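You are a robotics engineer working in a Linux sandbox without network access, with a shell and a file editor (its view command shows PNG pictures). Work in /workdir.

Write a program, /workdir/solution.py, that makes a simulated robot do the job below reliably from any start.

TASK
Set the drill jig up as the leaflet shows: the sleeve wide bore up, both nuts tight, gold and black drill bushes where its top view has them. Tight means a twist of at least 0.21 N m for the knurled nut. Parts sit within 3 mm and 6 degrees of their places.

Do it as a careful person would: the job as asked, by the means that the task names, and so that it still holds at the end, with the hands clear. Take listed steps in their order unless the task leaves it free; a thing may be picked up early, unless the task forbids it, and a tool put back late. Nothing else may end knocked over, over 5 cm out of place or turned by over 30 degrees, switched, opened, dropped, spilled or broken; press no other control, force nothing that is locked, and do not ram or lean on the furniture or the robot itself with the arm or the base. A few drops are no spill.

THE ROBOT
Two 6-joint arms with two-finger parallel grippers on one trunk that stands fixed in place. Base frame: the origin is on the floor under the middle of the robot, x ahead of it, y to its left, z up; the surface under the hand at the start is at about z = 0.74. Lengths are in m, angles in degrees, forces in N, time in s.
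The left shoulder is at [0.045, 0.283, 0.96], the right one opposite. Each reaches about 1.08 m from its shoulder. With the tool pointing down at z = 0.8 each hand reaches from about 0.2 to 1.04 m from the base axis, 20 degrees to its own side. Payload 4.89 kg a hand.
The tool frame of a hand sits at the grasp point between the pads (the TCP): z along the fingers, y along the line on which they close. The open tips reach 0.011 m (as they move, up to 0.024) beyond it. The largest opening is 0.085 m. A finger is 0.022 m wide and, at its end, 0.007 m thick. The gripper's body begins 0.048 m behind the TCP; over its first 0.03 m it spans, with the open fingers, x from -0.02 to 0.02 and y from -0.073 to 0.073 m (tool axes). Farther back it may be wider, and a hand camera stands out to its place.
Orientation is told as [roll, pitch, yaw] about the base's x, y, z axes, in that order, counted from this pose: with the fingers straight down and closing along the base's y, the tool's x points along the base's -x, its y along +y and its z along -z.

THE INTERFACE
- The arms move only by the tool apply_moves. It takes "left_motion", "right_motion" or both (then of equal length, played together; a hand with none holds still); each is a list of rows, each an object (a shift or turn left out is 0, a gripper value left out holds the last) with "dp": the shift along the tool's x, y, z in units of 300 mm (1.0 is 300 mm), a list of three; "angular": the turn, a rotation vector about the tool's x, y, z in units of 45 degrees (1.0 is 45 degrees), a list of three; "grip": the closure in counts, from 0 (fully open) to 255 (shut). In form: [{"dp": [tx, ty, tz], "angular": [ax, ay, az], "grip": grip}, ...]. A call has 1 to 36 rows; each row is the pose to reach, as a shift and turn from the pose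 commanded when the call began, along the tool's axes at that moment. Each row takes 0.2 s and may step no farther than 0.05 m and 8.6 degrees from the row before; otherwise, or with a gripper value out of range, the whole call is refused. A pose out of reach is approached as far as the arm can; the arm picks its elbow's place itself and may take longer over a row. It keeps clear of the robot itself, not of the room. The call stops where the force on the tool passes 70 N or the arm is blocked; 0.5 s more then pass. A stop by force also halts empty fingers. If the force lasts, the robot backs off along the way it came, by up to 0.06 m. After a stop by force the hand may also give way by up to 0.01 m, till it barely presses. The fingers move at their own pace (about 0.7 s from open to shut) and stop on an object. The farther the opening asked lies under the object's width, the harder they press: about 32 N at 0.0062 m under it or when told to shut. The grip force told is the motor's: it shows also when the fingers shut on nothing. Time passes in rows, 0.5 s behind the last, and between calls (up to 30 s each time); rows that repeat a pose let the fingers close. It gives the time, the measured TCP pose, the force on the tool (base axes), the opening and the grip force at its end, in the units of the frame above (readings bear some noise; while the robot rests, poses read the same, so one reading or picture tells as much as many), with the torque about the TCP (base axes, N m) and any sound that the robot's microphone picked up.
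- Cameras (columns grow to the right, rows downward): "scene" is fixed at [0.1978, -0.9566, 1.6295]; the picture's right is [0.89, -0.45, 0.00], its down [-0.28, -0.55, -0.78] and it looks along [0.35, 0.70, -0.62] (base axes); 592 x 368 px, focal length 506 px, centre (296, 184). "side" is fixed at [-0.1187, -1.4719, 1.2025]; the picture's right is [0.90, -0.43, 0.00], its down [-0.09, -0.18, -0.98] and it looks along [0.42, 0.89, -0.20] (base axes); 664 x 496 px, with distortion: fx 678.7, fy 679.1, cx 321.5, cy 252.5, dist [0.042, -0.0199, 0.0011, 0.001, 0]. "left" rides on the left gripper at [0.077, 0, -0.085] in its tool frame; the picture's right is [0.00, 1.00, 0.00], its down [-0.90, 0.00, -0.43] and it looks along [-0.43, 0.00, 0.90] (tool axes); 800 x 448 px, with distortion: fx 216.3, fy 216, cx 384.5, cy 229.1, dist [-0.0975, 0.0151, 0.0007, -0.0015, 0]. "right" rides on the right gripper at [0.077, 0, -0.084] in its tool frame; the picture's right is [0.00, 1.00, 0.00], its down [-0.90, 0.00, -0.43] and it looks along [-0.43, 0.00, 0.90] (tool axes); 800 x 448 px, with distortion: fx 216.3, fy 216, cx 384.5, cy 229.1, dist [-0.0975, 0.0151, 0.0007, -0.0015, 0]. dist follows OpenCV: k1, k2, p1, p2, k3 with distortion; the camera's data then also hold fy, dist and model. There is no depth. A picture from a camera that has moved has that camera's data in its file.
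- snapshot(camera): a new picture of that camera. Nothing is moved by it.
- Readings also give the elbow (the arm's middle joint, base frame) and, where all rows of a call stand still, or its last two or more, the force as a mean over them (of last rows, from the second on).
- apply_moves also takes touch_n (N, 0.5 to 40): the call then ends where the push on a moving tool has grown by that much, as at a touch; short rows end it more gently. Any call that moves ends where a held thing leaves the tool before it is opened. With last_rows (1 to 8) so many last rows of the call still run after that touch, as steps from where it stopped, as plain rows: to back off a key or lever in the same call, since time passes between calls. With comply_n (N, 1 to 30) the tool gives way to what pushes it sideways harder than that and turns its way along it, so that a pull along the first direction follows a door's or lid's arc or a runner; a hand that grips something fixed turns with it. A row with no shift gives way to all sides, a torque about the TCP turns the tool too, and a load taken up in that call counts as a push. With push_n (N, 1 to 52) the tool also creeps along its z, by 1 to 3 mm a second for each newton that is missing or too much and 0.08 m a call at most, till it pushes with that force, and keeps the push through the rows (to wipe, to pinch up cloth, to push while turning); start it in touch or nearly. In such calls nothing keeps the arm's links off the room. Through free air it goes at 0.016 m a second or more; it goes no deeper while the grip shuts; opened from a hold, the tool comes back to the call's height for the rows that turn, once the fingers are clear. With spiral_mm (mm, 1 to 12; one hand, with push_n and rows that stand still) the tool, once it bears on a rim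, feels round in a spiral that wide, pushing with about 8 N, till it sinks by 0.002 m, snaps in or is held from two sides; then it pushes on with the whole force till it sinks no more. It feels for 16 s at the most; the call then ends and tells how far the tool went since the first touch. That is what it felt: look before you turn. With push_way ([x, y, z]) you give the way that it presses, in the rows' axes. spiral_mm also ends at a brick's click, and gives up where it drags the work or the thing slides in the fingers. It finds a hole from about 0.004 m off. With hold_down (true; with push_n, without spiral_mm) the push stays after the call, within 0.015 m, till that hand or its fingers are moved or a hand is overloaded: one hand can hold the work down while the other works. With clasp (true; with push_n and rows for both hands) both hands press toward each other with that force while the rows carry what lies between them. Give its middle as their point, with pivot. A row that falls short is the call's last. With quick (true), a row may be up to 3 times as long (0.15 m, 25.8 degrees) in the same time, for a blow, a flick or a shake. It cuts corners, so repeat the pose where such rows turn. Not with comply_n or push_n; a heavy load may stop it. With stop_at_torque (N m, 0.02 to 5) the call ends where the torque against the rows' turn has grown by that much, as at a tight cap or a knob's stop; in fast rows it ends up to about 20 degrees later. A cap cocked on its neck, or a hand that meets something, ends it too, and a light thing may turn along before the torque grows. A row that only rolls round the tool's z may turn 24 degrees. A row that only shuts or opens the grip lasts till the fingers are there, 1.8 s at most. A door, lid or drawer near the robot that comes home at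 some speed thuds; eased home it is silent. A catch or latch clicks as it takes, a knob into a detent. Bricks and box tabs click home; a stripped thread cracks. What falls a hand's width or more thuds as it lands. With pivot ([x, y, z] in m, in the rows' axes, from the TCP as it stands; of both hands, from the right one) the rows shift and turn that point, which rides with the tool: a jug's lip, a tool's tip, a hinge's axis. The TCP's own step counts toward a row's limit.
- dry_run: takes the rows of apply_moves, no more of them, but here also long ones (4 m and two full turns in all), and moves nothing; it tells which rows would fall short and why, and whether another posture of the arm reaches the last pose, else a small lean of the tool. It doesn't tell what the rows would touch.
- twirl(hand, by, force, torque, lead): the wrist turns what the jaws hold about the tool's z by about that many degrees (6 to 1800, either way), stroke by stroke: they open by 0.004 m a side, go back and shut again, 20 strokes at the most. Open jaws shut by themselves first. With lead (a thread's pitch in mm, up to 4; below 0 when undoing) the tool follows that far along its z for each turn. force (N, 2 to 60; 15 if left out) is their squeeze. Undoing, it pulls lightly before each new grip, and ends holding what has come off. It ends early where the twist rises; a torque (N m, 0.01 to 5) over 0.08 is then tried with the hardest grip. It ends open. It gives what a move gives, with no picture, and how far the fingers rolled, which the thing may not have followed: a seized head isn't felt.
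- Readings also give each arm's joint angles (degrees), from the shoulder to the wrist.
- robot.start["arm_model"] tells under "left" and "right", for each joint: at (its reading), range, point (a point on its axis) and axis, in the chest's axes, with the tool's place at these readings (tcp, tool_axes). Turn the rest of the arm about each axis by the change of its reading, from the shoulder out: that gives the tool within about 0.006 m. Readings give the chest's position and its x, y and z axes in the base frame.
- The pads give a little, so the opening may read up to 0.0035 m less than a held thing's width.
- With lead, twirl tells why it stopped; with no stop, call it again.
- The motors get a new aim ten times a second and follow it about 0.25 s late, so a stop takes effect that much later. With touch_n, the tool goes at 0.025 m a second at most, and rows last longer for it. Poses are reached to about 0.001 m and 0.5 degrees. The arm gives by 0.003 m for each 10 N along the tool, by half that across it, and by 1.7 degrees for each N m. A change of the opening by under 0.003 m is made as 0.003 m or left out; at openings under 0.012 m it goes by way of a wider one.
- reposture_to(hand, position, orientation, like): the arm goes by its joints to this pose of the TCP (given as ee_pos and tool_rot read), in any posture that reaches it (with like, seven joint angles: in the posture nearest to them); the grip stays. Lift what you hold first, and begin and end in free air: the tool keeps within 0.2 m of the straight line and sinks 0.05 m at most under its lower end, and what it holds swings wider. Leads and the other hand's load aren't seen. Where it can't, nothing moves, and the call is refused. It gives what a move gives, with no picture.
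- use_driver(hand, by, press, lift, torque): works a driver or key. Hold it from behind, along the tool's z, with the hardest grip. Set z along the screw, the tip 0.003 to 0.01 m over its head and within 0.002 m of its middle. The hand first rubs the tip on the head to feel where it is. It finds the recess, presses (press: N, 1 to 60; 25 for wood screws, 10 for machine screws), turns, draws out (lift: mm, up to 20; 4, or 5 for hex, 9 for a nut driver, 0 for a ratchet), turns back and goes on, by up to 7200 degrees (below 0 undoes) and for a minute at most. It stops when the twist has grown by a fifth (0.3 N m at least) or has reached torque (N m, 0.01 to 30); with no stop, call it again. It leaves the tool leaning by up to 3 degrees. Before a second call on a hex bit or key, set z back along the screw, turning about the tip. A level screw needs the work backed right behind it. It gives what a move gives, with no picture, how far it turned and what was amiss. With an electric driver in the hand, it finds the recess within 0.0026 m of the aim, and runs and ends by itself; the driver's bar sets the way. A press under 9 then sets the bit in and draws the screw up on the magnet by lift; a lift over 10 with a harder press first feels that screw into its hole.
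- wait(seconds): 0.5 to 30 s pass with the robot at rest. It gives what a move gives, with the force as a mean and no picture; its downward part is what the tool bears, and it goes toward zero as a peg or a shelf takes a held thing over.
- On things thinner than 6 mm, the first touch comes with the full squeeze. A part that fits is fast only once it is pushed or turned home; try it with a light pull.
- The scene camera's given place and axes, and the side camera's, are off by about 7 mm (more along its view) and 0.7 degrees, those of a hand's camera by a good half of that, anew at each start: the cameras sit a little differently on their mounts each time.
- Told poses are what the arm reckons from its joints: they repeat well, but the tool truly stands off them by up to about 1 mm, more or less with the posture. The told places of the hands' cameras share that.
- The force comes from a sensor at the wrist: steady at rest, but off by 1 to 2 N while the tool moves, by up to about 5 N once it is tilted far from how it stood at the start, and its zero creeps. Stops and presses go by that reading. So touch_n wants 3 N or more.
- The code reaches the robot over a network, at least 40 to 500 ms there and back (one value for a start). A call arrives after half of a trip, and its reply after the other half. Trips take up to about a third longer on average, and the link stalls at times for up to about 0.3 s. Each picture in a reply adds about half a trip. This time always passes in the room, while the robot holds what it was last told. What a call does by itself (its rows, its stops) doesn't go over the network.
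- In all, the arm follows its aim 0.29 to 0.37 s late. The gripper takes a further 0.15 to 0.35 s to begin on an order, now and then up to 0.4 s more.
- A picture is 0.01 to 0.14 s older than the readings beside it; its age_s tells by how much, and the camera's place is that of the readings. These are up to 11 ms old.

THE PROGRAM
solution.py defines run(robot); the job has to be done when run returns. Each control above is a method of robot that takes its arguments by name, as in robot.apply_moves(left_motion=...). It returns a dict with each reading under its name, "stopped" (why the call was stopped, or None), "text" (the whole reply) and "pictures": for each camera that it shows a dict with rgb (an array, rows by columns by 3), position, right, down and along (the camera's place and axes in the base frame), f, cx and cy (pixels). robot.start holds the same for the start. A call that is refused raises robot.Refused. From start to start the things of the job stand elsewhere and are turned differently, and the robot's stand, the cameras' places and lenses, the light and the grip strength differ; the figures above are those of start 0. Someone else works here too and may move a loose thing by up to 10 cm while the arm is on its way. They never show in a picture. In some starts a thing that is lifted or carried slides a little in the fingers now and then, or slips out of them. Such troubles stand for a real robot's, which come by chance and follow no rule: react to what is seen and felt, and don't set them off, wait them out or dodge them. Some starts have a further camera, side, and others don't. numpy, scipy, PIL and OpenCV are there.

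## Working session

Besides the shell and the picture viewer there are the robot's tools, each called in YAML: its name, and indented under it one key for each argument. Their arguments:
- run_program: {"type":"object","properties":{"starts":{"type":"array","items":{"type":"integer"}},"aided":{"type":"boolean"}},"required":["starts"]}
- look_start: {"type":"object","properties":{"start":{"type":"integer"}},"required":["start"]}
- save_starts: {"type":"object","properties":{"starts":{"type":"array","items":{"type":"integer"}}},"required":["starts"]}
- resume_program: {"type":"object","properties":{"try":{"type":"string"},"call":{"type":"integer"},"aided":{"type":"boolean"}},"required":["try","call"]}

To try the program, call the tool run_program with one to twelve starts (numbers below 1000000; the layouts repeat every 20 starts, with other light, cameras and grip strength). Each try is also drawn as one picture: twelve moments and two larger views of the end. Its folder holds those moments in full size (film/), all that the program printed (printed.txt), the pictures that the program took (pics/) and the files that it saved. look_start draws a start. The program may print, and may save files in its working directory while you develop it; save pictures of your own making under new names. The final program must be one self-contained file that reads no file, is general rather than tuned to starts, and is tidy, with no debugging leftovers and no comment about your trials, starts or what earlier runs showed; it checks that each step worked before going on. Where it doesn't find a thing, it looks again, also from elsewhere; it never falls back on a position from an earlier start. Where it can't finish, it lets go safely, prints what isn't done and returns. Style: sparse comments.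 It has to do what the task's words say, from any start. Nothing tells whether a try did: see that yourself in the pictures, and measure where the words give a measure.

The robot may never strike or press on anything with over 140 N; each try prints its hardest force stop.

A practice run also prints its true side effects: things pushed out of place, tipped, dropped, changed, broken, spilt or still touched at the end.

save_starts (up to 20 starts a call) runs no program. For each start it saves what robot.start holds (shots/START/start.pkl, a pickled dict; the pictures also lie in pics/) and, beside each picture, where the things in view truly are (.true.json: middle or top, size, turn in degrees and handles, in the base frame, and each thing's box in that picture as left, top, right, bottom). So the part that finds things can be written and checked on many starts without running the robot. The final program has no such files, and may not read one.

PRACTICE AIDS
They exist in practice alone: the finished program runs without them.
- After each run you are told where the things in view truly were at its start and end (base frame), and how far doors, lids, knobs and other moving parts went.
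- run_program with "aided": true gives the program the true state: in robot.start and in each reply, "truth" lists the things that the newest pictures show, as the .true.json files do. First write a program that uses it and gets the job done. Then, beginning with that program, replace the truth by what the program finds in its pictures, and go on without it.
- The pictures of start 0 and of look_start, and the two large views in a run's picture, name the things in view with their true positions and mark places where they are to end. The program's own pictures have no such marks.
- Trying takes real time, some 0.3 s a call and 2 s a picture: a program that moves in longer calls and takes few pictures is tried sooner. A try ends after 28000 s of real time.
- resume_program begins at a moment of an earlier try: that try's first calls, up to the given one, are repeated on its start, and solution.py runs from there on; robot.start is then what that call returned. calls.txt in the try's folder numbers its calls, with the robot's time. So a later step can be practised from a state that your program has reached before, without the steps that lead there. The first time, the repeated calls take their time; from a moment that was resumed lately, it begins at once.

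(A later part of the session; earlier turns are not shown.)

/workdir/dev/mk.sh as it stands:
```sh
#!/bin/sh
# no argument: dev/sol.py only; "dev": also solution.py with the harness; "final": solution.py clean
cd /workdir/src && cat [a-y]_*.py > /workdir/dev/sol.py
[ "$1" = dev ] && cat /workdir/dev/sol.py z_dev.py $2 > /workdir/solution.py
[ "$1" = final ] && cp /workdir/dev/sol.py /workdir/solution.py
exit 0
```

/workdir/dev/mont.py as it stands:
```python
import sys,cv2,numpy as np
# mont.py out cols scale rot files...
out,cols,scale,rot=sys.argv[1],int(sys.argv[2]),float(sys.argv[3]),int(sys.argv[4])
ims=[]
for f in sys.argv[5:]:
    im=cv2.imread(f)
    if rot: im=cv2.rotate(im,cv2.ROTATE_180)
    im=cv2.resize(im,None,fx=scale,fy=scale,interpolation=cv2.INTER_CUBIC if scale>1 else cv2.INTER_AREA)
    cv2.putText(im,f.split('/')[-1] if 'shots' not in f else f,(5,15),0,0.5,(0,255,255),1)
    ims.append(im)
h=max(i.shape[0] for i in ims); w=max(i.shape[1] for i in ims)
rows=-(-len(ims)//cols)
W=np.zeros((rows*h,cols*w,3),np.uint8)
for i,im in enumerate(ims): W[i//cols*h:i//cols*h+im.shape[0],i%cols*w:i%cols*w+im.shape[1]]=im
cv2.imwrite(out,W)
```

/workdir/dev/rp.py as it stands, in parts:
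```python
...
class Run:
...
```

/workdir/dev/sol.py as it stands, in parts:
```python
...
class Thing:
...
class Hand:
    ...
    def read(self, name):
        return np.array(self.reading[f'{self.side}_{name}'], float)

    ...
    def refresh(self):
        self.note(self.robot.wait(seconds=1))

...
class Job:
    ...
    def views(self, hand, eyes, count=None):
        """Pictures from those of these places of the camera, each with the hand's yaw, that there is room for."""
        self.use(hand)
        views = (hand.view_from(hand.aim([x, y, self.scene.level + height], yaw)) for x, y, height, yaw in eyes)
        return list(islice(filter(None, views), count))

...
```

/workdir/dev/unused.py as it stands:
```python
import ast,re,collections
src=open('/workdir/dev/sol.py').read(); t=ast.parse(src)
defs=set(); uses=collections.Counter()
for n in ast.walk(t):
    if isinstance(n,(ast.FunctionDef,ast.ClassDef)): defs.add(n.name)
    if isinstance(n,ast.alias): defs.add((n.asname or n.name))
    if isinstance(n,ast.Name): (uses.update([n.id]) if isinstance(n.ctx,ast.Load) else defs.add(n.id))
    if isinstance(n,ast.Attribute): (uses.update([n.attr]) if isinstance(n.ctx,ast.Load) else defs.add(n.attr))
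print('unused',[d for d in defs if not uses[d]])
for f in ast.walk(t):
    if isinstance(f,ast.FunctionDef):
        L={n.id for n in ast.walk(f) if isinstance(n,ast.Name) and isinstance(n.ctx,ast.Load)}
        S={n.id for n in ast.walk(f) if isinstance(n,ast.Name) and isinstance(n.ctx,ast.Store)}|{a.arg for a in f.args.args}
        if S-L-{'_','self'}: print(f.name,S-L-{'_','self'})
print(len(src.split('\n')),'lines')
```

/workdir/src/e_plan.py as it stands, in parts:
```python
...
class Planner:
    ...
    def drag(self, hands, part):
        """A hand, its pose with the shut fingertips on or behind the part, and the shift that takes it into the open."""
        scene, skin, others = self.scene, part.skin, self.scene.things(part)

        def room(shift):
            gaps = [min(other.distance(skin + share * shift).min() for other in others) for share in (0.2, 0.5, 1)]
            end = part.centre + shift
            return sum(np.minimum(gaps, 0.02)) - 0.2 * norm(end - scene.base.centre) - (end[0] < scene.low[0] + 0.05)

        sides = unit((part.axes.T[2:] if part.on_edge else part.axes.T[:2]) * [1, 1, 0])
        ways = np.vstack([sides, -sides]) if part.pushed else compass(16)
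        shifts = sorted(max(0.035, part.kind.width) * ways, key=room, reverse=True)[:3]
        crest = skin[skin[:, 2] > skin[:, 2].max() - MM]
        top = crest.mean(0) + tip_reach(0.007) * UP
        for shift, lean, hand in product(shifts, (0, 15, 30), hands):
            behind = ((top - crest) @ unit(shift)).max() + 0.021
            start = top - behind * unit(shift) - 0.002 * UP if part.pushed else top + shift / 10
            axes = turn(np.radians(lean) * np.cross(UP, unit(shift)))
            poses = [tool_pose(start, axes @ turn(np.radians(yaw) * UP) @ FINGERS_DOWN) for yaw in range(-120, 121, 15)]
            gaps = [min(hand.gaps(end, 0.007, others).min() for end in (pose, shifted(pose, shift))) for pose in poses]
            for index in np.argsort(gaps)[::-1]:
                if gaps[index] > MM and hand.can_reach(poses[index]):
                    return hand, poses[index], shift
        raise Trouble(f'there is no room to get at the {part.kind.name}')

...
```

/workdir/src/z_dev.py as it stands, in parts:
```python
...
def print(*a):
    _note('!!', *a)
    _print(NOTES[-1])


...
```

```bash
cd /workdir/dev; cat > t27.py <<'EOF'
from rp import *
import sys
for name in ('030_start614','031_start614'):
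    R=Run(name); last=None
    for n,e in enumerate(R.log):
        tr=e[2].get('truth') if isinstance(e[2],dict) else None
        for t in tr or []:
            if 'plate' in t.get('name',''):
                if last is None: print(t)
                k=[k for k in t if k.startswith('middle') or k.startswith('top')][0]
                c=np.round(t[k],3).tolist()
                if c!=last: print(name,n,e[0],c); last=c
EOF
python3 t27.py | cut -c1-300| head -40; grep -n "" ../runs/030_start614/notes.txt | sed -n 1,60p | cut -c1-200
```

```text
{'name': 'jig plate', 'centre': [0.438, 0.478, 0.747], 'size': [0.198, 0.058, 0.014], 'yaw': -175.0, 'tilt': 0, 'foot_top_z': [0.74, 0.754]}
1:#18 42s feel right -0.1
2:#39 86s feel left -0.2
3:#52 113s update 8 22.6s holder [0.436, -0.268, 0.75] t0 q0.00; sleeve [0.401, 0.185, 0.759] t0 q0.83; pillar [0.452, -0.244, 0.779] t0 q0.79; pillar [0.443, -0.204, 0.779] t0 q0.70; spacer [0.288, 0
4:#58 148s update 2 1.0s 
5:#58 148s PLAN sleeve q0.96 err[0.0, 0.7, 0.2] tilt0/0 left [0.0, 0.0, 9.4] [0.0, 0.0, 60.0] [0.0, 0.0, 60.0] seat
6:#61 154s  sighted sleeve [0.0, -0.4, 0.0] err[0.1, 0.2, 0.2] tilt0/0
7:#69 169s SAB sleeve [433.8, 119.9, 849.8]
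8:#71 172s  insert
9:#71 172s !! Trying again: the sleeve slipped from the fingers.
10:#80 187s update 3 4.8s sleeve [0.436, 0.117, 0.772] t31 q0.85
11:#80 187s PLAN sleeve q0.85 err[-0.5, 1.1, -0.4] tilt31/31 left [0.0, 0.0, 9.4] [0.0, -31.3, -45.6] [0.0, 0.0, -30.0] table t0
12:#82 203s  sighted sleeve same err[-0.5, 1.1, -0.4] tilt31/31
13:#99 234s update 2 0.9s 
14:#99 234s PLAN sleeve q0.97 err[0.2, 0.3, 0.2] tilt0/0 left [0.0, 0.0, 9.4] [0.0, 0.0, 60.0] [0.0, 0.0, 60.0] seat
15:#101 239s  sighted sleeve [-0.1, -0.4, 0.0] err[0.0, -0.2, 0.2] tilt0/0
16:#109 260s  insert down[0.1, 0.3, 0.2]
17:#112 264s  sighted sleeve [0.1, 0.1, 0.0] err[0.2, 0.6, 0.1] tilt0/0
18:#118 276s update 2 0.8s 
19:#118 276s PLAN pillar q0.94 err[-1.1, 0.2, -0.3] tilt0/0 right [0.0, 0.0, 36.5] [0.0, 0.0, -60.0] [0.0, 0.0, -59.9] seat
20:#120 281s  sighted pillar [0.1, -0.1, 0.0] err[-1.0, 0.1, -0.3] tilt0/0
21:#130 302s  insert down[0.5, -0.4, -0.1]
22:#133 306s  sighted pillar [-0.1, -0.5, 0.0] err[-0.7, -0.4, -0.1] tilt0/0
23:#137 312s update 2 0.8s 
24:#137 312s PLAN pillar q0.94 err[-0.4, -1.0, -0.3] tilt0/0 right [0.0, 0.0, 36.5] [0.0, 0.0, -60.0] [0.0, 0.0, -59.9] seat
25:#139 317s  sighted pillar [-0.0, 0.2, 0.0] err[-0.4, -0.8, -0.3] tilt0/0
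26:#150 341s  insert down[0.6, -0.1, -0.0]
27:#153 345s  sighted pillar [-0.0, -0.0, 0.0] err[-0.8, 0.0, -0.1] tilt0/0
28:#159 358s update 2 0.5s 
29:#159 358s PLAN spacer q0.88 err[-0.1, 0.4, 0.2] tilt0/0 left [0.0, 0.0, 21.7] [0.0, 0.0, 60.0] [0.0, 0.0, 90.0] seat
30:#161 363s  sighted spacer [-0.5, -0.6, 0.0] err[-0.6, -0.2, 0.2] tilt0/0
31:#169 378s SAB spacer [486.4, -41.4, 865.7]
32:#171 382s  insert
33:#171 382s !! Trying again: the spacer slipped from the fingers.
34:#182 403s update 3 3.3s spacer [0.486, -0.043, 0.781] t0 q0.96
35:#188 419s update 2 0.3s 
36:#188 419s PLAN spacer q0.94 err[0.6, 0.8, 0.2] tilt0/0 left [0.0, 0.0, 21.7] [0.0, 0.0, 60.0] [0.0, 0.0, 90.0] seat
37:#191 424s  sighted spacer [-0.4, -0.6, 0.0] err[0.2, 0.2, 0.2] tilt0/0
38:#199 438s SAB spacer [309.9, 109.9, 808.6]
39:#201 442s  insert
40:#201 442s !! Trying again: the spacer slipped from the fingers.
41:#210 456s update 3 0.4s spacer [0.308, 0.111, 0.757] t0 q0.94
42:#210 456s PLAN spacer q0.94 err[0.2, 0.0, 0.2] tilt0/0 left [0.0, 0.0, 21.7] [0.0, 0.0, 60.0] [0.0, 0.0, 90.0] seat
43:#213 460s  sighted spacer [-0.5, -0.3, 0.0] err[-0.3, -0.2, 0.2] tilt0/0
44:#223 485s  insert down[-0.2, -0.5, 0.1]
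45:#226 489s  sighted spacer [0.2, -0.1, 0.0] err[0.3, -0.6, 0.1] tilt0/0
46:#230 496s update 2 0.3s 
47:#230 496s PLAN plate q0.00 err[-0.4, 0.2, -0.3] tilt0/0 left [0.0, 0.0, 15.5] [0.0, 0.0, 5.4] [0.0, 0.0, 90.0] seat
48:#233 500s  sighted plate [-0.1, -0.1, 0.0] err[-0.6, 0.1, -0.3] tilt0/0
49:#237 507s !! Trying again: the fingers did not get round the plate.
50:#245 519s update 2 0.6s plate [0.528, 0.502, 0.747] t0 q0.00
51:#249 525s update 2 0.3s 
52:#249 525s !! DRAG plate err[-0.4, 0.8, -0.3] tilt0/0
53:#249 525s !! Trying again: there is no room to get at the plate.
54:#256 543s update 2 0.3s 
55:#256 543s !! DRAG plate err[-0.3, 0.8, -0.3] tilt0/0
56:#256 543s !! Trying again: there is no room to get at the plate.
57:#277 593s update 8 15.5s plate [0.528, 0.502, 0.747] t0 q0.00
58:#283 621s update 2 0.3s 
59:#283 621s !! DRAG plate err[-0.2, 0.1, -0.3] tilt0/0
60:#283 621s !! Trying again: there is no room to get at the plate.Traceback (most recent call last):
  File "/workdir/dev/t27.py", line 10, in <module>
    k=[k for k in t if k.startswith('middle') or k.startswith('top')][0]
      ~~~~~~~~~~~~~~~~~~~~~~~~~~~~~~~~~~~~~~~~~~~~~~~~~~~~~~~~~~~~~~~^^^
IndexError: list index out of range
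```

```bash
cd /workdir/dev; cat > t27.py <<'EOF'
from rp import *
import sys
for name in ('030_start614','031_start614'):
    R=Run(name); last={}
    for n,e in enumerate(R.log):
        tr=e[2].get('truth') if isinstance(e[2],dict) else None
        for t in tr or []:
            if 'plate' in t.get('name',''):
                c=np.round(t['centre'],3).tolist()
                if c!=last: print(name,n,e[0],c); last=c
EOF
python3 t27.py | cut -c1-300| head -40; grep -n "" ../runs/031_start614/notes.txt | cut -c1-200 | grep -v sighted | head -50; cat sab.py
```

```text
030_start614 0 start [0.438, 0.478, 0.747]
030_start614 237 apply_moves [0.528, 0.502, 0.747]
031_start614 0 start [0.438, 0.478, 0.747]
031_start614 171 apply_moves [0.437, 0.478, 0.747]
031_start614 172 apply_moves [0.437, 0.478, 0.767]
031_start614 173 apply_moves [0.437, 0.478, 0.829]
031_start614 174 apply_moves [0.488, 0.011, 0.886]
031_start614 176 apply_moves [0.487, 0.01, 0.844]
031_start614 178 apply_moves [0.488, 0.011, 0.806]
031_start614 179 apply_moves [0.487, 0.011, 0.806]
1:#20 44s feel right -0.4
2:#41 90s feel left 0.2
3:#54 116s update 8 25.0s holder [0.436, -0.268, 0.75] t0 q0.00; sleeve [0.401, 0.185, 0.758] t0 q0.85; pillar [0.442, -0.205, 0.779] t0 q0.72; pillar [0.452, -0.244, 0.779] t0 q0.72; spacer [0.289, 0
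4:#60 154s update 2 1.3s 
5:#60 154s PLAN sleeve q0.97 err[0.1, 0.5, 0.1] tilt0/0 left [0.0, 0.0, 9.4] [0.0, 0.0, 60.0] [0.0, 0.0, 60.0] seat
7:#73 183s  insert down[0.2, 0.2, -0.1]
9:#82 200s update 2 0.7s 
10:#82 200s PLAN pillar q0.92 err[-1.0, 0.3, -0.4] tilt0/0 right [0.0, 0.0, 36.5] [0.0, 0.0, -60.0] [0.0, 0.0, -60.0] seat
12:#94 225s  insert down[0.0, -0.2, 0.1]
14:#101 235s update 2 1.0s 
15:#101 235s PLAN pillar q0.93 err[-0.1, -0.9, -0.4] tilt0/0 right [0.0, 0.0, 36.5] [0.0, 0.0, -60.0] [0.0, 0.0, -60.0] seat
17:#114 265s  insert down[0.2, -0.0, -0.3]
19:#123 283s update 2 0.4s 
20:#123 283s PLAN spacer q0.88 err[-0.1, 0.3, 0.1] tilt0/0 left [0.0, 0.0, 21.7] [0.0, 0.0, 60.0] [0.0, 0.0, 90.0] seat
22:#137 315s  insert down[0.2, -0.1, -0.3]
24:#144 326s update 2 0.3s 
25:#144 326s PLAN spacer q0.94 err[0.2, 0.7, 0.1] tilt0/0 left [0.0, 0.0, 21.7] [0.0, 0.0, -60.0] [0.0, 0.0, -90.0] seat
27:#157 357s  insert down[0.1, -0.1, 0.2]
29:#164 368s update 2 0.2s 
30:#164 368s PLAN plate q0.00 err[-0.1, 0.1, -0.4] tilt0/0 left [0.0, 0.0, 15.5] [0.0, 0.0, 5.4] [0.0, 0.0, 90.0] seat
32:#175 390s  hold err[-0.2, -0.0, -0.1] tilt0/1 [0.0, 0.0, 0.0]
33:#178 399s  insert down[0.3, 0.4, -0.3]
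35:#187 415s update 2 0.9s 
36:#187 415s PLAN washer q0.99 err[-1.1, 0.2, -0.4] tilt0/0 right [0.0, 0.0, 20.7] [0.0, 0.0, 15.0] [0.0, 0.0, 75.0] seat
38:#200 443s  insert touch[0.2, 0.2, 1.9]
40:#207 453s update 2 0.5s 
41:#207 453s PLAN washer q0.99 err[-0.2, -0.3, -0.4] tilt0/0 right [0.0, 0.0, 20.7] [0.0, 0.0, 15.0] [0.0, 0.0, 75.0] seat
43:#218 478s  insert down[-0.5, -0.0, 1.3]
45:#225 489s update 2 1.9s 
46:#225 489s PLAN nut q0.99 err[-0.8, -0.5, -0.9] tilt0/0 right [0.0, 0.0, 21.2] [0.0, 0.0, 15.0] [0.0, 0.0, 15.0] seat
48:#239 518s  insert touch[-0.2, 0.0, -0.1]
49:#258 700s !! The nut took a twist of 0.34 N m.
50:#258 700s  pull 27.0 1 0 16 19 27 27 24 23 13 15 19 24 29 31 34 0
51:#259 702s  twirl (1040.0, 0.8515, '') (900.0, 0.8506, '') (229.0, 0.8504, 't the wrist rose to the torque asked for')
52:#263 712s feel right -0.0
53:#267 719s update 2 0.4s 
54:#267 719s PLAN nut q0.98 err[-1.2, -0.3, -0.9] tilt0/0 right [0.0, 0.0, 21.2] [0.0, 0.0, 15.0] [0.0, 0.0, 15.0] seat
56:#282 749s  insert touch[-0.4, -0.2, -0.3]
57:#302 937s !! The nut took a twist of 0.33 N m.
58:#302 937s  pull 26.6 -1 0 18 14 19 22 21 23 21 17 12 17 21 29 30 33 1
59:#303 938s  twirl (1030.0, 0.8512, '') (900.0, 0.8483, '') (229.0, 0.8483, 't the wrist rose to the torque asked for')
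60:#308 950s feel right -0.0
61:#319 968s !! The nut took a twist of 0.35 N m.
62:#319 968s  pull 26.7 1 -3 14 17 23 29 36 1
63:#320 970s  twirl
64:#324 976s update 2 3.1s 
65:#324 976s PLAN black bush q0.91 err[-0.3, 0.3, -0.4] tilt0/0 right [0.0, 0.0, 26.9] [0.0, 0.0, -60.0] [0.0, 0.0, -60.0] seat
67:#335 1004s  insert touch[0.1, -0.1, 14.2] spiral[0.3, 1.3, 0.6]
69:#342 1015s update 2 1.0s 
70:#342 1015s PLAN gold bush q0.95 err[-0.9, 0.1, -0.4] tilt0/0 right [0.0, 0.0, 26.9] [0.0, 0.0, 0.0] [0.0, 0.0, 60.0] seat


_done, _rng = {}, []


@_wrap(Hand, 'go')
def _(old, h, *way, **k):
    if not _rng:
        _rng.append(np.random.default_rng(int(abs(h.robot.start['right_ee_pos'][0]) * 1e4) + SEED))
    rng = _rng[0]
    if h.part and len(way) > 3 and id(h.part) not in _done:
        _done[id(h.part)] = 1
        if rng.random() < CHANCE.get(h.part.kind.name, 0.6):
            way = way[:rng.integers(1, len(way) - 1)]
            old(h, *way, **k)
            _note('SAB', h.part.kind.name, h.carried(h.pose).centre * 1e3)
            h.robot.apply_moves(**{h.side + '_motion': [{'grip': closure(h.part.kind.width + 0.004)}]})
            h.note(h.robot.apply_moves(**{h.side + '_motion': [{'grip': 255}]}))
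            return
    return old(h, *way, **k)


@_wrap(Planner, 'plan')
def _(old, P, hands, part, seat):
    if _rng and (id(part), 0) not in _done and part.kind not in (PLATE,) and (part.tilt > 5 or part.kind not in (PILLAR, WASHER)):
        _done[id(part), 0] = 1
        if _rng[0].random() < (0.3 if part.tilt > 5 else 0.08):
            return _note('!! FORCED DRAG', part.kind.name, _off(part))
    return old(P, hands, part, seat)


@_wrap(Job, 'feel_top')
def _(old, J, hand, seat):
    p = old(J, hand, seat)
    if seat.kind is NUT and 'jam' not in _done and _rng[0].random() < 0.4:
        _done['jam'] = 1
        _note('!! FAKE JAM')
        return 0.003
    return p


SEED, CHANCE = 7, {'plate': 0.5}
```

```bash
cd /workdir; cat src/z_dev.py | head -80; grep -n "class Camera" -A22 src/b_vision.py; ls dev
```

```text
# ================================================================ development harness
import pickle, traceback, time as _time
LOG, EV, VIEWS, NOTES = [], [], {}, []
_NAME = {'sleeve': 'undrilled steel sleeve', 'pillar': 'guide pillar', 'spacer': 'spacer', 'washer': 'thick washer', 'nut': 'knurled nut',
         'gold bush': 'drill bush', 'black bush': 'drill bush', 'holder': 'jig parts holder', 'plate': 'jig plate'}


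class Spy:
    def __init__(s, robot):
        s.r, s.start, s.Refused, s.t = robot, robot.start, robot.Refused, 0
        LOG.append(('start', {}, s.strip(robot.start)))

    def strip(s, rep):
        rep = dict(rep)
        rep['pictures'] = {k: {a: b for a, b in p.items() if a != 'rgb'} for k, p in (rep.get('pictures') or {}).items()}
        return rep

    def __getattr__(s, name):
        def call(**kw):
            try:
                rep = getattr(s.r, name)(**kw)
            except s.Refused as e:
                LOG.append((name, kw, {'refused': str(e)}))
                raise
            LOG.append((name, kw, s.strip(rep)))
            s.t = rep.get('t', s.t)
            return rep
        return call


def _t(th):
    return th and (th.kind.name, th.centre.copy(), th.axes.copy(), th.lost, th.dropped, th.quality)


def _scene(S):
    return dict(level=S.level, low=S.low, high=S.high, base=_t(S.base), holder=_t(S.holder), leaflet=_t(S.leaflet),
                **{k: [_t(t) for t in getattr(S, k)] for k in ('loose', 'fitted', 'strays')})


def _note(*a):
    t = [e[2]['t'] for e in LOG if 't' in e[2]][-1]
    NOTES.append(f'#{len(LOG) - 1} {t:.0f}s ' + ' '.join(str(np.round(x, 1).tolist()) if isinstance(x, (np.ndarray, float)) else str(x) for x in a))


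def _off(th):
    truth = [e[2]['truth'] for e in LOG if e[0] == 'snapshot' and e[2].get('truth') is not None][-1:]
    c = [t for t in (truth[0] if truth else []) if t['name'] == _NAME[th.kind.name]]
    if not c:
        return ''
    t = min(c, key=lambda t: norm(th.centre - t['centre']))
    return f"err{np.round((th.centre - t['centre']) * 1e3, 1).tolist()} tilt{th.tilt:.0f}/{t['tilt']}"


def _wrap(cls, name):
    def deco(f):
        old = getattr(cls, name)
        setattr(cls, name, lambda *a, **k: f(old, *a, **k))
        return f
    return deco


@_wrap(Hand, 'look')
def _(old, h):
    casts = list(h.camera.casts)
    v = old(h)
    v.n = len(LOG) - 1
    VIEWS[v.n] = dict(side=h.side, pose=h.pose, width=h.width, lens=h.camera.lens, casts=casts, scene=_scene(h.scene))
    return v


@_wrap(Hand, 'feel')
def _(old, h, p, *a):
    z = old(h, p, *a)
    _note('feel', h.side, (z - p[2]) * 1e3)
    return z


@_wrap(Scene, 'update')
12:class Camera:
13-    """What is learnt about a hand's camera."""
14-
15-    def __init__(self):
16-        self.lens = np.zeros(10)  # corrections to its place, turn, focal length, centre and k1
17-        self.casts = []  # the table's colour in each of its pictures
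18-
19-
20-class View:
21-    def __init__(self, picture, camera, tool, width, table):
22-        self.rgb = np.asarray(picture['rgb'], np.float32)
23-        self.camera, self.lens, self.tool = camera, camera.lens, tool
24-        self.mount = np.array(picture['position'], float)
25-        u, _, vt = np.linalg.svd(np.stack([picture['right'], picture['down'], picture['along']], 1))
26-        self.mount_axes = u @ vt
27-        self.focal = np.array([picture['f'], picture.get('fy', picture['f'])])
28-        self.middle = np.array([picture['cx'], picture['cy']]) - 0.5
29-        self.dist = np.array(picture.get('dist', [0] * 5), float)
30-        self.clear = self.mask(self.past_fingers(width))
31-        self.maps = self.materials(table)
32-
33-    def pose(self, lens=None):
34-        lens = self.lens if lens is None else lens
a.png
b.png
ba.py
ba1.py
c1.py
cam.py
chk.py
crop.py
dbg.py
final_v1.py
final_v2.py
final_v3.py
k1.py
lg.py
lib0.py
lib1.py
log4.pkl
log5.pkl
m.png
m1.png
m2.png
mk.sh
mont.py
old.py
p1.py
p2.py
p3.py
probe.py
rp.py
sab.py
scenes0.png
scenes1.png
sm.sh
sol.py
sol_dev_backup.py
start306.py
summ.py
summ.txt
t1.py
t10.py
t11.py
t12.py
t13.py
t14.py
t15.py
t16.py
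t17.py
t18.py
t19.py
t2.py
t20.py
t21.py
t22.py
t23.py
t24.py
t25.py
t26.py
t27.py
t3.py
t4.py
t5.py
t6.py
t7.py
t8.py
t9.py
unused.py
v1.py
v10.py
v11.py
v12.py
v13.py
v14.py
v15.py
v16.py
v17.py
v2.py
v3.py
v4.py
v5.py
v6.py
v7.py
v8.py
v9.py
wash.py
```

```bash
cd /workdir; cat > dev/res.py <<'EOF'


_KINDS = {k.name: k for k in list(globals().values()) if isinstance(k, Kind)}


def _th(t):
    T = Thing(_KINDS[t[0]], t[1], t[2])
    T.lost, T.dropped, T.quality = t[3:]
    return T


_OLD = pickle.loads(bytes.fromhex(STATE))
_init = Job.__init__


def _new_init(J, robot):
    now = dict(robot.start)
    robot.start = _OLD['start']
    _init(J, robot)
    for h in J.hands:
        h.reading = now
        h.refresh()


Job.__init__ = _new_init


def _prepare(J):
    S, d = J.scene, _OLD['scene']
    S.level, S.low, S.high = d['level'], d['low'], d['high']
    S.base, S.holder, S.leaflet = _th(d['base']), _th(d['holder']), _th(d['leaflet'])
    for k in ('loose', 'fitted', 'strays'):
        setattr(S, k, [_th(t) for t in d[k]])
    for h in J.hands:
        h.jig = S.base
        h.camera.lens, h.camera.casts = _OLD[h.side]['lens'], list(_OLD[h.side]['casts'])
    for seat, part in zip(J.seats, S.fitted):
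        seat.part = part
    J.seats = J.seats[:len(S.fitted) + 1]


Job.prepare = _prepare
Job.look_over = lambda J, n: True
EOF
cd dev; python3 - <<'EOF'
from rp import *
R=Run('030_start614')
n=249
st={'start':R.log[0][2],'scene':R.views[n]['scene']}
for side in ('left','right'):
    v=[v for k,v in R.views.items() if v['side']==side and k<=n][-1]
    st[side]={'lens':v['lens'],'casts':v['casts']}
open('state.py','w').write('\nSTATE = "%s"\n'%pickle.dumps(st).hex()+open('res.py').read())
EOF
cd ..; sed -i 's/"""A hand, its pose with the shut fingertips on or behind the part, and the shift that takes it into the open."""/"""A hand, its pose with the shut fingertips on or behind the part, and a shift into the open."""/' src/e_plan.py; dev/mk.sh dev ../dev/state.py; tail -32 src/z_dev.py
```

```text
        return old(J, hand, *a, **k)
    finally:
        _note(' twirl', *[(r.get('fingers rolled'), r[hand.side + '_ee_pos'][2], (r['stopped'] or '')[-40:]) for name, kw, r in LOG[n:] if name == 'twirl' and 'stopped' in r])


@_wrap(Job, 'pull_tight')
def _(old, J, hand):
    n = len(LOG)
    try:
        return old(J, hand)
    finally:
        _note(' pull', LOG[n + 1][2][hand.side + '_grasp_force'], *[round(100 * r[hand.side + '_torque'][2]) for name, kw, r in LOG[n:]])


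_run, _print = run, print


def print(*a):
    _note('!!', *a)
    _print(NOTES[-1])


def run(robot):
    try:
        _run(Spy(robot))
    except Exception:
        print(traceback.format_exc()[-900:])
    finally:
        _note('end')
        _print(NOTES[-1])
        open('notes.txt', 'w').write('\n'.join(NOTES) + '\n')
        pickle.dump(dict(log=LOG, ev=EV, views=VIEWS), open('log.pkl', 'wb'))
```

resume_program:
  try: "030_start614"
  call: 249
  aided: true

```text
start 614: the program ran to its end; ended at 617 s after 41 calls; force stops 0; side effects: none; picture: runs/032_start614/film.png
truly, at the start (base frame, m): undrilled steel sleeve middle [0.401, 0.185, 0.757], turned 165.0 degrees; jig plate middle [0.438, 0.478, 0.747], turned -175.0 degrees; guide pillar middle [0.444, -0.205, 0.779], turned -76.0 degrees; spacer middle [0.54, 0.165, 0.757], turned -136.0 degrees; thick washer middle [0.465, -0.284, 0.77], turned -76.0 degrees; guide pillar middle [0.453, -0.243, 0.779], turned -76.0 degrees; spacer middle [0.288, 0.116, 0.757], turned 0.0 degrees; thick washer middle [0.475, -0.323, 0.77], turned -76.0 degrees; drill bush middle [0.568, -0.112, 0.753], turned -13.0 degrees; drill bush middle [0.282, -0.097, 0.753], turned 16.0 degrees; drill bush middle [0.636, -0.059, 0.753], turned 149.0 degrees; drill bush middle [0.599, -0.152, 0.753], turned 96.0 degrees; knurled nut middle [0.293, -0.206, 0.75], turned -13.0 degrees; knurled nut middle [0.603, -0.307, 0.75], turned -24.0 degrees; jig parts holder middle [0.436, -0.268, 0.754], turned -76.0 degrees; g clamp middle [0.827, 0.43, 0.753], turned -78.0 degrees
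truly, at the end (base frame, m): undrilled steel sleeve middle [0.487, 0.01, 0.781], turned -180.0 degrees; jig plate middle [0.487, 0.01, 0.806], turned -90.0 degrees; guide pillar middle [0.487, -0.073, 0.782], turned -76.0 degrees; spacer middle [0.487, -0.042, 0.781], turned -108.0 degrees; thick washer middle [0.464, -0.284, 0.77], turned -76.0 degrees; guide pillar middle [0.487, 0.093, 0.782], turned -75.0 degrees; spacer middle [0.487, 0.063, 0.781], turned 43.0 degrees; thick washer middle [0.474, -0.322, 0.77], turned -76.0 degrees; drill bush middle [0.568, -0.112, 0.753], turned -13.0 degrees; drill bush middle [0.282, -0.097, 0.753], turned 16.0 degrees; drill bush middle [0.636, -0.059, 0.753], turned 149.0 degrees; drill bush middle [0.599, -0.152, 0.753], turned 96.0 degrees; knurled nut middle [0.293, -0.206, 0.75], turned -13.0 degrees; knurled nut middle [0.603, -0.307, 0.75], turned -24.0 degrees
#41 617s end
```

```bash
cd /workdir; cat runs/032_start614/notes.txt; cd dev; python3 - <<'EOF'
from rp import *
R=Run('032_start614'); last=None
for n,e in enumerate(R.log):
    r=e[2]
    if 'left_ee_pos' not in r: continue
    c=[np.round(t['centre'],3).tolist()+[t['yaw']] for t in r.get('truth') or [] if 'plate' in t['name']]
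    print(n,e[0],r['left_ee_pos'],r['left_tool_rot'],r['left_force'],(r.get('stopped') or '')[:50],c)
EOF
```

```text
#7 535s update 2 0.3s 
#7 535s !! DRAG plate err[-0.4, 0.6, -0.3] tilt0/0
#18 568s update 3 0.9s plate [0.53, 0.465, 0.747] t0 q0.00
#18 568s PLAN plate q0.00 err[-0.2, -0.3, -0.3] tilt0/0 left [1.4, 0.0, 17.9] [-0.0, -15.0, 2.1] [0.0, -15.0, 89.9] seat
#20 572s  sighted plate [-0.5, 0.3, 0.0] err[-0.6, -0.0, -0.3] tilt0/0
#29 591s  hold err[0.3, 0.0, -0.4] tilt0/0 [0.0, 0.0, 0.0]
#33 602s  insert touch[-0.3, -0.1, 0.1]
#36 605s  sighted plate [0.1, 0.1, 0.0] err[-0.2, 0.4, -0.3] tilt0/0
#41 617s end
0 start [0.4324, 0.3835, 0.8545] [0.1, 0.1, -29.6] [0.2, -0.3, -0.2]  [[0.528, 0.502, 0.747, -174.0]]
1 wait [0.4324, 0.3835, 0.8545] [0.1, 0.1, -29.6] [0.3, -0.4, -0.4]  [[0.528, 0.502, 0.747, -174.0]]
2 wait [0.4324, 0.3835, 0.8545] [0.1, 0.1, -29.6] [0.0, -0.1, -0.7]  [[0.528, 0.502, 0.747, -174.0]]
3 apply_moves [0.4326, 0.3835, 0.8545] [0.1, 0.1, -29.7] [0.1, -0.2, -0.4]  [[0.528, 0.502, 0.747, -174.0]]
4 apply_moves [0.5698, 0.4319, 0.8547] [-0.1, 0.1, -0.3] [0.0, 0.4, 0.2]  [[0.528, 0.502, 0.747, -174.0]]
6 apply_moves [0.5051, 0.352, 0.8549] [0.2, -0.3, 0.2] [0.3, 0.3, -0.1]  [[0.528, 0.502, 0.747, -174.0]]
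8 apply_moves [0.5248, 0.5321, 0.8101] [3.5, -29.6, 88.8] [1.9, 0.9, -1.0]  [[0.528, 0.502, 0.747, -174.0]]
9 apply_moves [0.5218, 0.554, 0.7725] [3.1, -29.8, 89.5] [2.0, 0.5, -0.8]  [[0.528, 0.502, 0.747, -174.0]]
10 apply_moves [0.5273, 0.497, 0.7738] [3.0, -30.0, 89.6] [0.5, 1.5, 6.5]  [[0.53, 0.467, 0.747, -177.0]]
11 apply_moves [0.5299, 0.4762, 0.8078] [3.1, -29.8, 89.5] [1.8, 1.1, -0.5]  [[0.53, 0.465, 0.747, -178.0]]
12 apply_moves [0.5294, 0.4762, 0.813] [3.1, -29.8, 89.5] [1.6, 1.6, -1.0]  [[0.53, 0.465, 0.747, -178.0]]
13 apply_moves [0.5825, 0.3613, 0.8545] [0.0, -0.2, 30.1] [-0.4, -0.1, 0.4]  [[0.53, 0.465, 0.747, -178.0]]
15 apply_moves [0.7058, 0.4086, 0.854] [-0.1, 0.3, 29.6] [-0.5, 0.0, -0.4]  [[0.53, 0.465, 0.747, -178.0]]
17 apply_moves [0.4961, 0.3907, 0.8547] [0.3, 0.1, 30.1] [0.0, -0.7, -0.5]  [[0.53, 0.465, 0.747, -178.0]]
19 apply_moves [0.5147, 0.4644, 0.8077] [0.1, -15.1, 2.0] [-1.2, -0.6, 0.4]  [[0.53, 0.465, 0.747, -178.0]]
21 apply_moves [0.5166, 0.4649, 0.7985] [0.0, -15.1, 2.5] [-0.5, -0.7, 0.4]  [[0.53, 0.465, 0.747, -178.0]]
22 apply_moves [0.5172, 0.4639, 0.7985] [0.0, -15.1, 2.0] [-0.7, 0.2, -0.7]  [[0.53, 0.465, 0.747, -178.0]]
23 apply_moves [0.5172, 0.464, 0.7972] [-0.2, -14.7, 2.6] [-0.7, 0.0, -0.4]  [[0.53, 0.465, 0.747, -178.0]]
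24 apply_moves [0.5263, 0.4656, 0.7651] [0.0, -15.1, 2.0] [-0.5, -0.7, 0.1]  [[0.53, 0.465, 0.747, -178.0]]
25 apply_moves [0.5261, 0.4654, 0.7652] [0.0, -15.2, 2.0] [-2.1, 0.3, 1.9]  [[0.53, 0.466, 0.747, -178.0]]
26 apply_moves [0.5267, 0.4656, 0.7849] [0.0, -15.0, 2.0] [-0.9, -0.4, -4.8]  [[0.53, 0.466, 0.767, -178.0]]
27 apply_moves [0.5262, 0.4654, 0.8471] [0.0, -15.0, 2.0] [-1.2, -0.5, -4.7]  [[0.53, 0.466, 0.829, -178.0]]
28 apply_moves [0.4862, 0.0068, 0.9011] [-0.3, -15.1, 89.9] [1.0, 0.4, -4.3]  [[0.486, 0.01, 0.883, -90.0]]
30 apply_moves [0.4868, 0.0077, 0.8628] [0.1, -14.8, 90.1] [0.9, 0.4, -3.8]  [[0.487, 0.011, 0.845, -90.0]]
31 apply_moves [0.4867, 0.0076, 0.8628] [0.1, -14.9, 90.1] [0.9, 0.1, -4.1]  [[0.487, 0.011, 0.845, -90.0]]
32 apply_moves [0.4865, 0.0064, 0.8617] [-0.3, -15.1, 89.7] [0.5, 0.4, -4.4]  [[0.487, 0.009, 0.843, -90.0]]
33 apply_moves [0.4864, 0.007, 0.8243] [0.4, -15.2, 89.5] [0.4, -0.2, -3.2] stopped in row 24 (left hand): the force on the to [[0.487, 0.01, 0.806, -90.0]]
34 apply_moves [0.4865, 0.007, 0.8243] [0.3, -15.2, 89.7] [0.3, 0.7, -0.4]  [[0.487, 0.01, 0.806, -90.0]]
35 apply_moves [0.4866, -0.0041, 0.8679] [0.3, -15.2, 89.7] [0.8, 0.6, -0.7]  [[0.487, 0.01, 0.806, -90.0]]
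37 wait [0.4866, -0.0041, 0.8679] [0.3, -15.2, 89.7] [0.6, 0.4, -0.5]  [[0.487, 0.01, 0.806, -90.0]]
38 wait [0.4866, -0.0041, 0.8679] [0.3, -15.2, 89.7] [0.6, 0.5, -0.8]  [[0.487, 0.01, 0.806, -90.0]]
39 apply_moves [0.4866, -0.0175, 0.9155] [0.3, -15.2, 89.7] [0.7, 0.9, -0.5]  [[0.487, 0.01, 0.806, -90.0]]
40 apply_moves [0.4868, -0.0175, 0.9445] [0.3, -15.2, 89.7] [0.5, 0.5, -1.2]  [[0.487, 0.01, 0.806, -90.0]]
41 apply_moves [0.3587, 0.3295, 1.3391] [-0.3, -0.1, -0.1] [0.3, -0.6, 0.0]  [[0.487, 0.01, 0.806, -90.0]]
```

View /workdir/runs/032_start614/film.png

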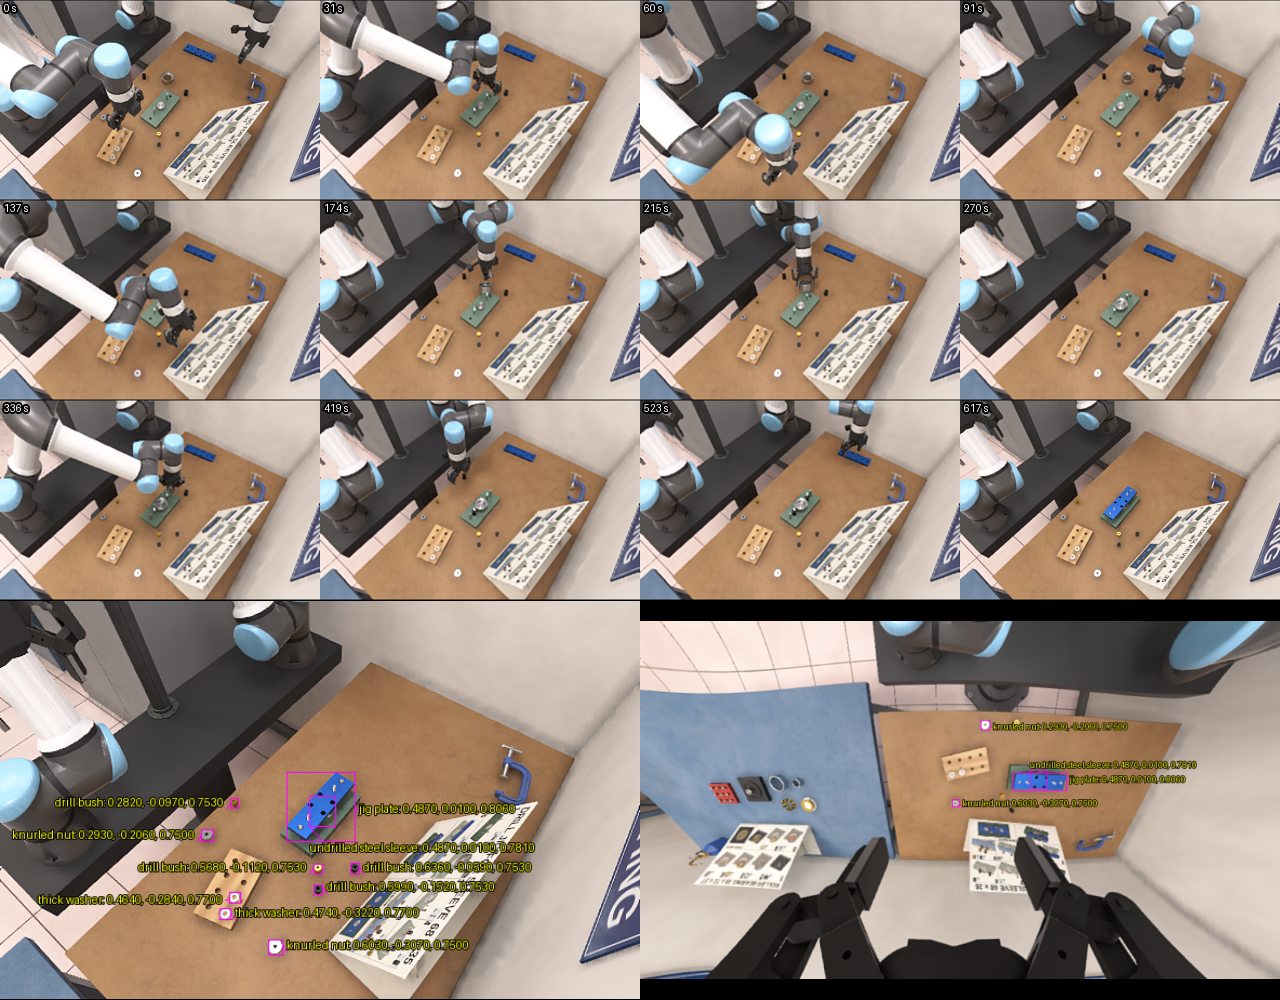

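```bash
cd /workdir && dev/mk.sh final && awk 'length>120' solution.py; python3 dev/unused.py; cp solution.py dev/final_v4.py; python3 -c "import ast;ast.parse(open('solution.py').read())"; grep -n "open(\|pickle\|truth" solution.py
```

```text
unused ['_', '__init__']
1774 lines
```

run_program:
  starts: [714,700,703,707,711]

```text
start 714: the program ran to its end; ended at 1207 s after 391 calls; force stops 0; side effects: none; picture: runs/033_start714/film.png
truly, at the start (base frame, m): undrilled steel sleeve middle [0.401, 0.185, 0.757], turned 165.0 degrees; jig plate middle [0.438, 0.478, 0.747], turned -175.0 degrees; guide pillar middle [0.444, -0.205, 0.779], turned -76.0 degrees; spacer middle [0.54, 0.165, 0.757], turned -136.0 degrees; thick washer middle [0.465, -0.284, 0.77], turned -76.0 degrees; guide pillar middle [0.453, -0.243, 0.779], turned -76.0 degrees; spacer middle [0.288, 0.116, 0.757], turned 0.0 degrees; thick washer middle [0.475, -0.323, 0.77], turned -76.0 degrees; drill bush middle [0.568, -0.112, 0.753], turned -13.0 degrees; drill bush middle [0.282, -0.097, 0.753], turned 16.0 degrees; drill bush middle [0.636, -0.059, 0.753], turned 149.0 degrees; drill bush middle [0.599, -0.152, 0.753], turned 96.0 degrees; knurled nut middle [0.293, -0.206, 0.75], turned -13.0 degrees; knurled nut middle [0.603, -0.307, 0.75], turned -24.0 degrees; jig parts holder middle [0.436, -0.268, 0.754], turned -76.0 degrees; drill jig base middle [0.487, 0.01, 0.784], turned -90.0 degrees
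truly, at the end (base frame, m): undrilled steel sleeve middle [0.487, 0.01, 0.781], turned 165.0 degrees; jig plate middle [0.487, 0.01, 0.806], turned -90.0 degrees; guide pillar middle [0.487, -0.073, 0.782], turned -76.0 degrees; spacer middle [0.487, -0.041, 0.781], turned -105.0 degrees; thick washer middle [0.488, -0.042, 0.815], turned -15.0 degrees; guide pillar middle [0.487, 0.093, 0.782], turned -76.0 degrees; spacer middle [0.486, 0.062, 0.781], turned 30.0 degrees; thick washer middle [0.487, 0.062, 0.815], turned -17.0 degrees; drill bush middle [0.468, 0.029, 0.812], turned 47.0 degrees; drill bush middle [0.506, -0.009, 0.812], turned 16.0 degrees; drill bush middle [0.468, -0.009, 0.812], turned 149.0 degrees; drill bush middle [0.506, 0.029, 0.812], turned 80.0 degrees; knurled nut middle [0.487, -0.042, 0.826], turned -41.0 degrees; knurled nut middle [0.487, 0.062, 0.826], turned -43.0 degrees
The nut took a twist of 0.36 N m.
The nut took a twist of 0.34 N m.
The nut took a twist of 0.36 N m.

start 700: the program ran to its end; ended at 1241 s after 415 calls; force stops 0; side effects: none; picture: runs/033_start700/film.png
truly, at the start (base frame, m): undrilled steel sleeve middle [0.671, 0.143, 0.757], turned 25.0 degrees; jig plate middle [0.765, 0.269, 0.747], turned -173.0 degrees; guide pillar middle [0.659, -0.23, 0.779], turned -96.0 degrees; spacer middle [0.516, 0.262, 0.757], turned 165.0 degrees; thick washer middle [0.651, -0.311, 0.77], turned -96.0 degrees; guide pillar middle [0.655, -0.269, 0.779], turned -96.0 degrees; spacer middle [0.579, 0.179, 0.757], turned -149.0 degrees; thick washer middle [0.647, -0.351, 0.77], turned -96.0 degrees; drill bush middle [0.759, -0.097, 0.753], turned -36.0 degrees; drill bush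 middle [0.766, -0.338, 0.753], turned 105.0 degrees; drill bush middle [0.451, -0.323, 0.753], turned -36.0 degrees; drill bush middle [0.552, -0.166, 0.753], turned 8.0 degrees; knurled nut middle [0.73, -0.184, 0.75], turned 51.0 degrees; knurled nut middle [0.771, 0.004, 0.75], turned -140.0 degrees; jig parts holder middle [0.63, -0.287, 0.754], turned -96.0 degrees; drill jig base middle [0.637, -0.04, 0.784], turned -90.0 degrees
truly, at the end (base frame, m): undrilled steel sleeve middle [0.637, -0.04, 0.781], turned 26.0 degrees; jig plate middle [0.637, -0.039, 0.806], turned -90.0 degrees; guide pillar middle [0.637, -0.123, 0.782], turned -98.0 degrees; spacer middle [0.637, 0.012, 0.781], turned 134.0 degrees; thick washer middle [0.637, -0.092, 0.815], turned -174.0 degrees; guide pillar middle [0.637, 0.043, 0.782], turned -98.0 degrees; spacer middle [0.636, -0.092, 0.781], turned -179.0 degrees; thick washer middle [0.637, 0.011, 0.815], turned -159.0 degrees; drill bush middle [0.618, -0.02, 0.812], turned -37.0 degrees; drill bush middle [0.655, -0.058, 0.812], turned 104.0 degrees; drill bush middle [0.656, -0.021, 0.812], turned -50.0 degrees; drill bush middle [0.618, -0.058, 0.812], turned -38.0 degrees; knurled nut middle [0.637, -0.092, 0.826], turned 24.0 degrees; knurled nut middle [0.637, 0.012, 0.826], turned -161.0 degrees
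The nut took a twist of 0.37 N m.
The nut took a twist of 0.38 N m.
The nut took a twist of 0.35 N m.

start 703: the program ran to its end; ended at 1237 s after 449 calls; force stops 0; side effects: none; picture: runs/033_start703/film.png
truly, at the start (base frame, m): undrilled steel sleeve middle [0.477, 0.191, 0.757], turned 163.0 degrees; jig plate middle [0.58, 0.365, 0.747], turned -56.0 degrees; guide pillar middle [0.554, -0.22, 0.779], turned -97.0 degrees; spacer middle [0.633, -0.048, 0.757], turned -31.0 degrees; thick washer middle [0.545, -0.301, 0.77], turned -97.0 degrees; guide pillar middle [0.549, -0.259, 0.779], turned -97.0 degrees; spacer middle [0.329, 0.235, 0.757], turned -150.0 degrees; thick washer middle [0.54, -0.341, 0.77], turned -97.0 degrees; drill bush middle [0.588, -0.033, 0.753], turned 86.0 degrees; drill bush middle [0.429, -0.196, 0.753], turned 61.0 degrees; drill bush middle [0.403, -0.244, 0.753], turned 156.0 degrees; drill bush middle [0.452, -0.138, 0.753], turned -40.0 degrees; knurled nut middle [0.303, 0.085, 0.75], turned 100.0 degrees; knurled nut middle [0.414, -0.396, 0.75], turned -98.0 degrees; g clamp middle [0.827, 0.43, 0.753], turned -78.0 degrees; drill jig base middle [0.487, 0.01, 0.784], turned -90.0 degrees
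truly, at the end (base frame, m): undrilled steel sleeve middle [0.487, 0.01, 0.781], turned 162.0 degrees; jig plate middle [0.487, 0.01, 0.806], turned -90.0 degrees; guide pillar middle [0.487, -0.073, 0.782], turned -96.0 degrees; spacer middle [0.487, -0.041, 0.781], turned -76.0 degrees; thick washer middle [0.488, -0.042, 0.815], turned -24.0 degrees; guide pillar middle [0.487, 0.093, 0.782], turned -97.0 degrees; spacer middle [0.488, 0.062, 0.781], turned -121.0 degrees; thick washer middle [0.486, 0.062, 0.815], turned -155.0 degrees; drill bush middle [0.469, 0.029, 0.812], turned 99.0 degrees; drill bush middle [0.506, -0.009, 0.812], turned -4.0 degrees; drill bush middle [0.506, 0.029, 0.812], turned 141.0 degrees; drill bush middle [0.468, -0.009, 0.812], turned -25.0 degrees; knurled nut middle [0.487, -0.042, 0.826], turned 74.0 degrees; knurled nut middle [0.487, 0.062, 0.826], turned -117.0 degrees
The nut took a twist of 0.35 N m.
The nut took a twist of 0.36 N m.
The nut took a twist of 0.33 N m.
Trying again: the gold bush slipped from the fingers.

start 707: the program ran to its end; ended at 1069 s after 401 calls; force stops 0; side effects: none; picture: runs/033_start707/film.png
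truly, at the start (base frame, m): undrilled steel sleeve middle [0.655, 0.353, 0.757], turned -57.0 degrees; jig plate middle [0.548, 0.354, 0.747], turned -99.0 degrees; guide pillar middle [0.7, -0.274, 0.779], turned -109.0 degrees; spacer middle [0.738, 0.134, 0.757], turned -148.0 degrees; thick washer middle [0.674, -0.352, 0.77], turned -109.0 degrees; guide pillar middle [0.687, -0.312, 0.779], turned -109.0 degrees; spacer middle [0.501, -0.017, 0.757], turned -58.0 degrees; thick washer middle [0.661, -0.389, 0.77], turned -109.0 degrees; drill bush middle [0.535, -0.064, 0.753], turned 71.0 degrees; drill bush middle [0.829, 0.018, 0.753], turned -94.0 degrees; drill bush middle [0.502, -0.155, 0.753], turned 30.0 degrees; drill bush middle [0.89, -0.449, 0.753], turned -129.0 degrees; knurled nut middle [0.803, -0.341, 0.75], turned -73.0 degrees; knurled nut middle [0.788, -0.122, 0.75], turned -13.0 degrees; jig parts holder middle [0.659, -0.323, 0.754], turned -109.0 degrees; drill jig base middle [0.687, -0.04, 0.784], turned -90.0 degrees
truly, at the end (base frame, m): undrilled steel sleeve middle [0.687, -0.04, 0.781], turned -56.0 degrees; jig plate middle [0.687, -0.039, 0.806], turned -90.0 degrees; guide pillar middle [0.687, -0.123, 0.782], turned -109.0 degrees; spacer middle [0.686, 0.012, 0.781], turned -178.0 degrees; thick washer middle [0.687, -0.093, 0.815], turned -171.0 degrees; guide pillar middle [0.687, 0.043, 0.782], turned -109.0 degrees; spacer middle [0.686, -0.092, 0.781], turned -87.0 degrees; thick washer middle [0.687, 0.011, 0.815], turned -172.0 degrees; drill bush middle [0.668, -0.021, 0.812], turned 71.0 degrees; drill bush middle [0.707, -0.058, 0.812], turned -95.0 degrees; drill bush middle [0.668, -0.059, 0.812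], turned 30.0 degrees; drill bush middle [0.706, -0.021, 0.812], turned -145.0 degrees; knurled nut middle [0.687, 0.012, 0.826], turned -90.0 degrees; knurled nut middle [0.687, -0.092, 0.826], turned -39.0 degrees
The nut took a twist of 0.33 N m.
The nut took a twist of 0.33 N m.
The nut took a twist of 0.36 N m.

start 711: the program ran to its end; ended at 1096 s after 431 calls; force stops 0; side effects: none; picture: runs/033_start711/film.png
truly, at the start (base frame, m): undrilled steel sleeve middle [0.483, 0.066, 0.757], turned -91.0 degrees; jig plate middle [0.544, 0.35, 0.747], turned -59.0 degrees; guide pillar middle [0.692, -0.247, 0.779], turned -88.0 degrees; spacer middle [0.533, -0.033, 0.757], turned 169.0 degrees; thick washer middle [0.696, -0.329, 0.77], turned -88.0 degrees; guide pillar middle [0.694, -0.287, 0.779], turned -88.0 degrees; spacer middle [0.698, 0.162, 0.757], turned -118.0 degrees; thick washer middle [0.697, -0.369, 0.77], turned -88.0 degrees; drill bush middle [0.482, -0.431, 0.753], turned 30.0 degrees; drill bush middle [0.758, -0.153, 0.753], turned -5.0 degrees; drill bush middle [0.796, -0.233, 0.753], turned -26.0 degrees; drill bush middle [0.76, -0.064, 0.753], turned -177.0 degrees; knurled nut middle [0.458, -0.172, 0.75], turned 121.0 degrees; knurled nut middle [0.76, -0.334, 0.75], turned -17.0 degrees; jig parts holder middle [0.672, -0.308, 0.754], turned -88.0 degrees; drill jig base middle [0.637, -0.04, 0.784], turned -90.0 degrees
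truly, at the end (base frame, m): undrilled steel sleeve middle [0.638, -0.04, 0.781], turned -91.0 degrees; jig plate middle [0.637, -0.04, 0.806], turned -90.0 degrees; guide pillar middle [0.637, -0.123, 0.782], turned -89.0 degrees; spacer middle [0.637, -0.092, 0.781], turned 139.0 degrees; thick washer middle [0.637, -0.093, 0.815], turned -2.0 degrees; guide pillar middle [0.637, 0.043, 0.782], turned -92.0 degrees; spacer middle [0.637, 0.012, 0.781], turned -148.0 degrees; thick washer middle [0.637, 0.011, 0.815], turned -13.0 degrees; drill bush middle [0.657, -0.059, 0.812], turned 30.0 degrees; drill bush middle [0.619, -0.021, 0.812], turned -4.0 degrees; drill bush middle [0.656, -0.021, 0.812], turned -40.0 degrees; drill bush middle [0.618, -0.059, 0.812], turned -178.0 degrees; knurled nut middle [0.637, -0.092, 0.826], turned 95.0 degrees; knurled nut middle [0.637, 0.012, 0.826], turned -34.0 degrees
Trying again: the pillar slipped from the fingers.
Trying again: the spacer is no longer where it was.
The nut took a twist of 0.34 N m.
The nut took a twist of 0.34 N m.
The nut took a twist of 0.34 N m.
```

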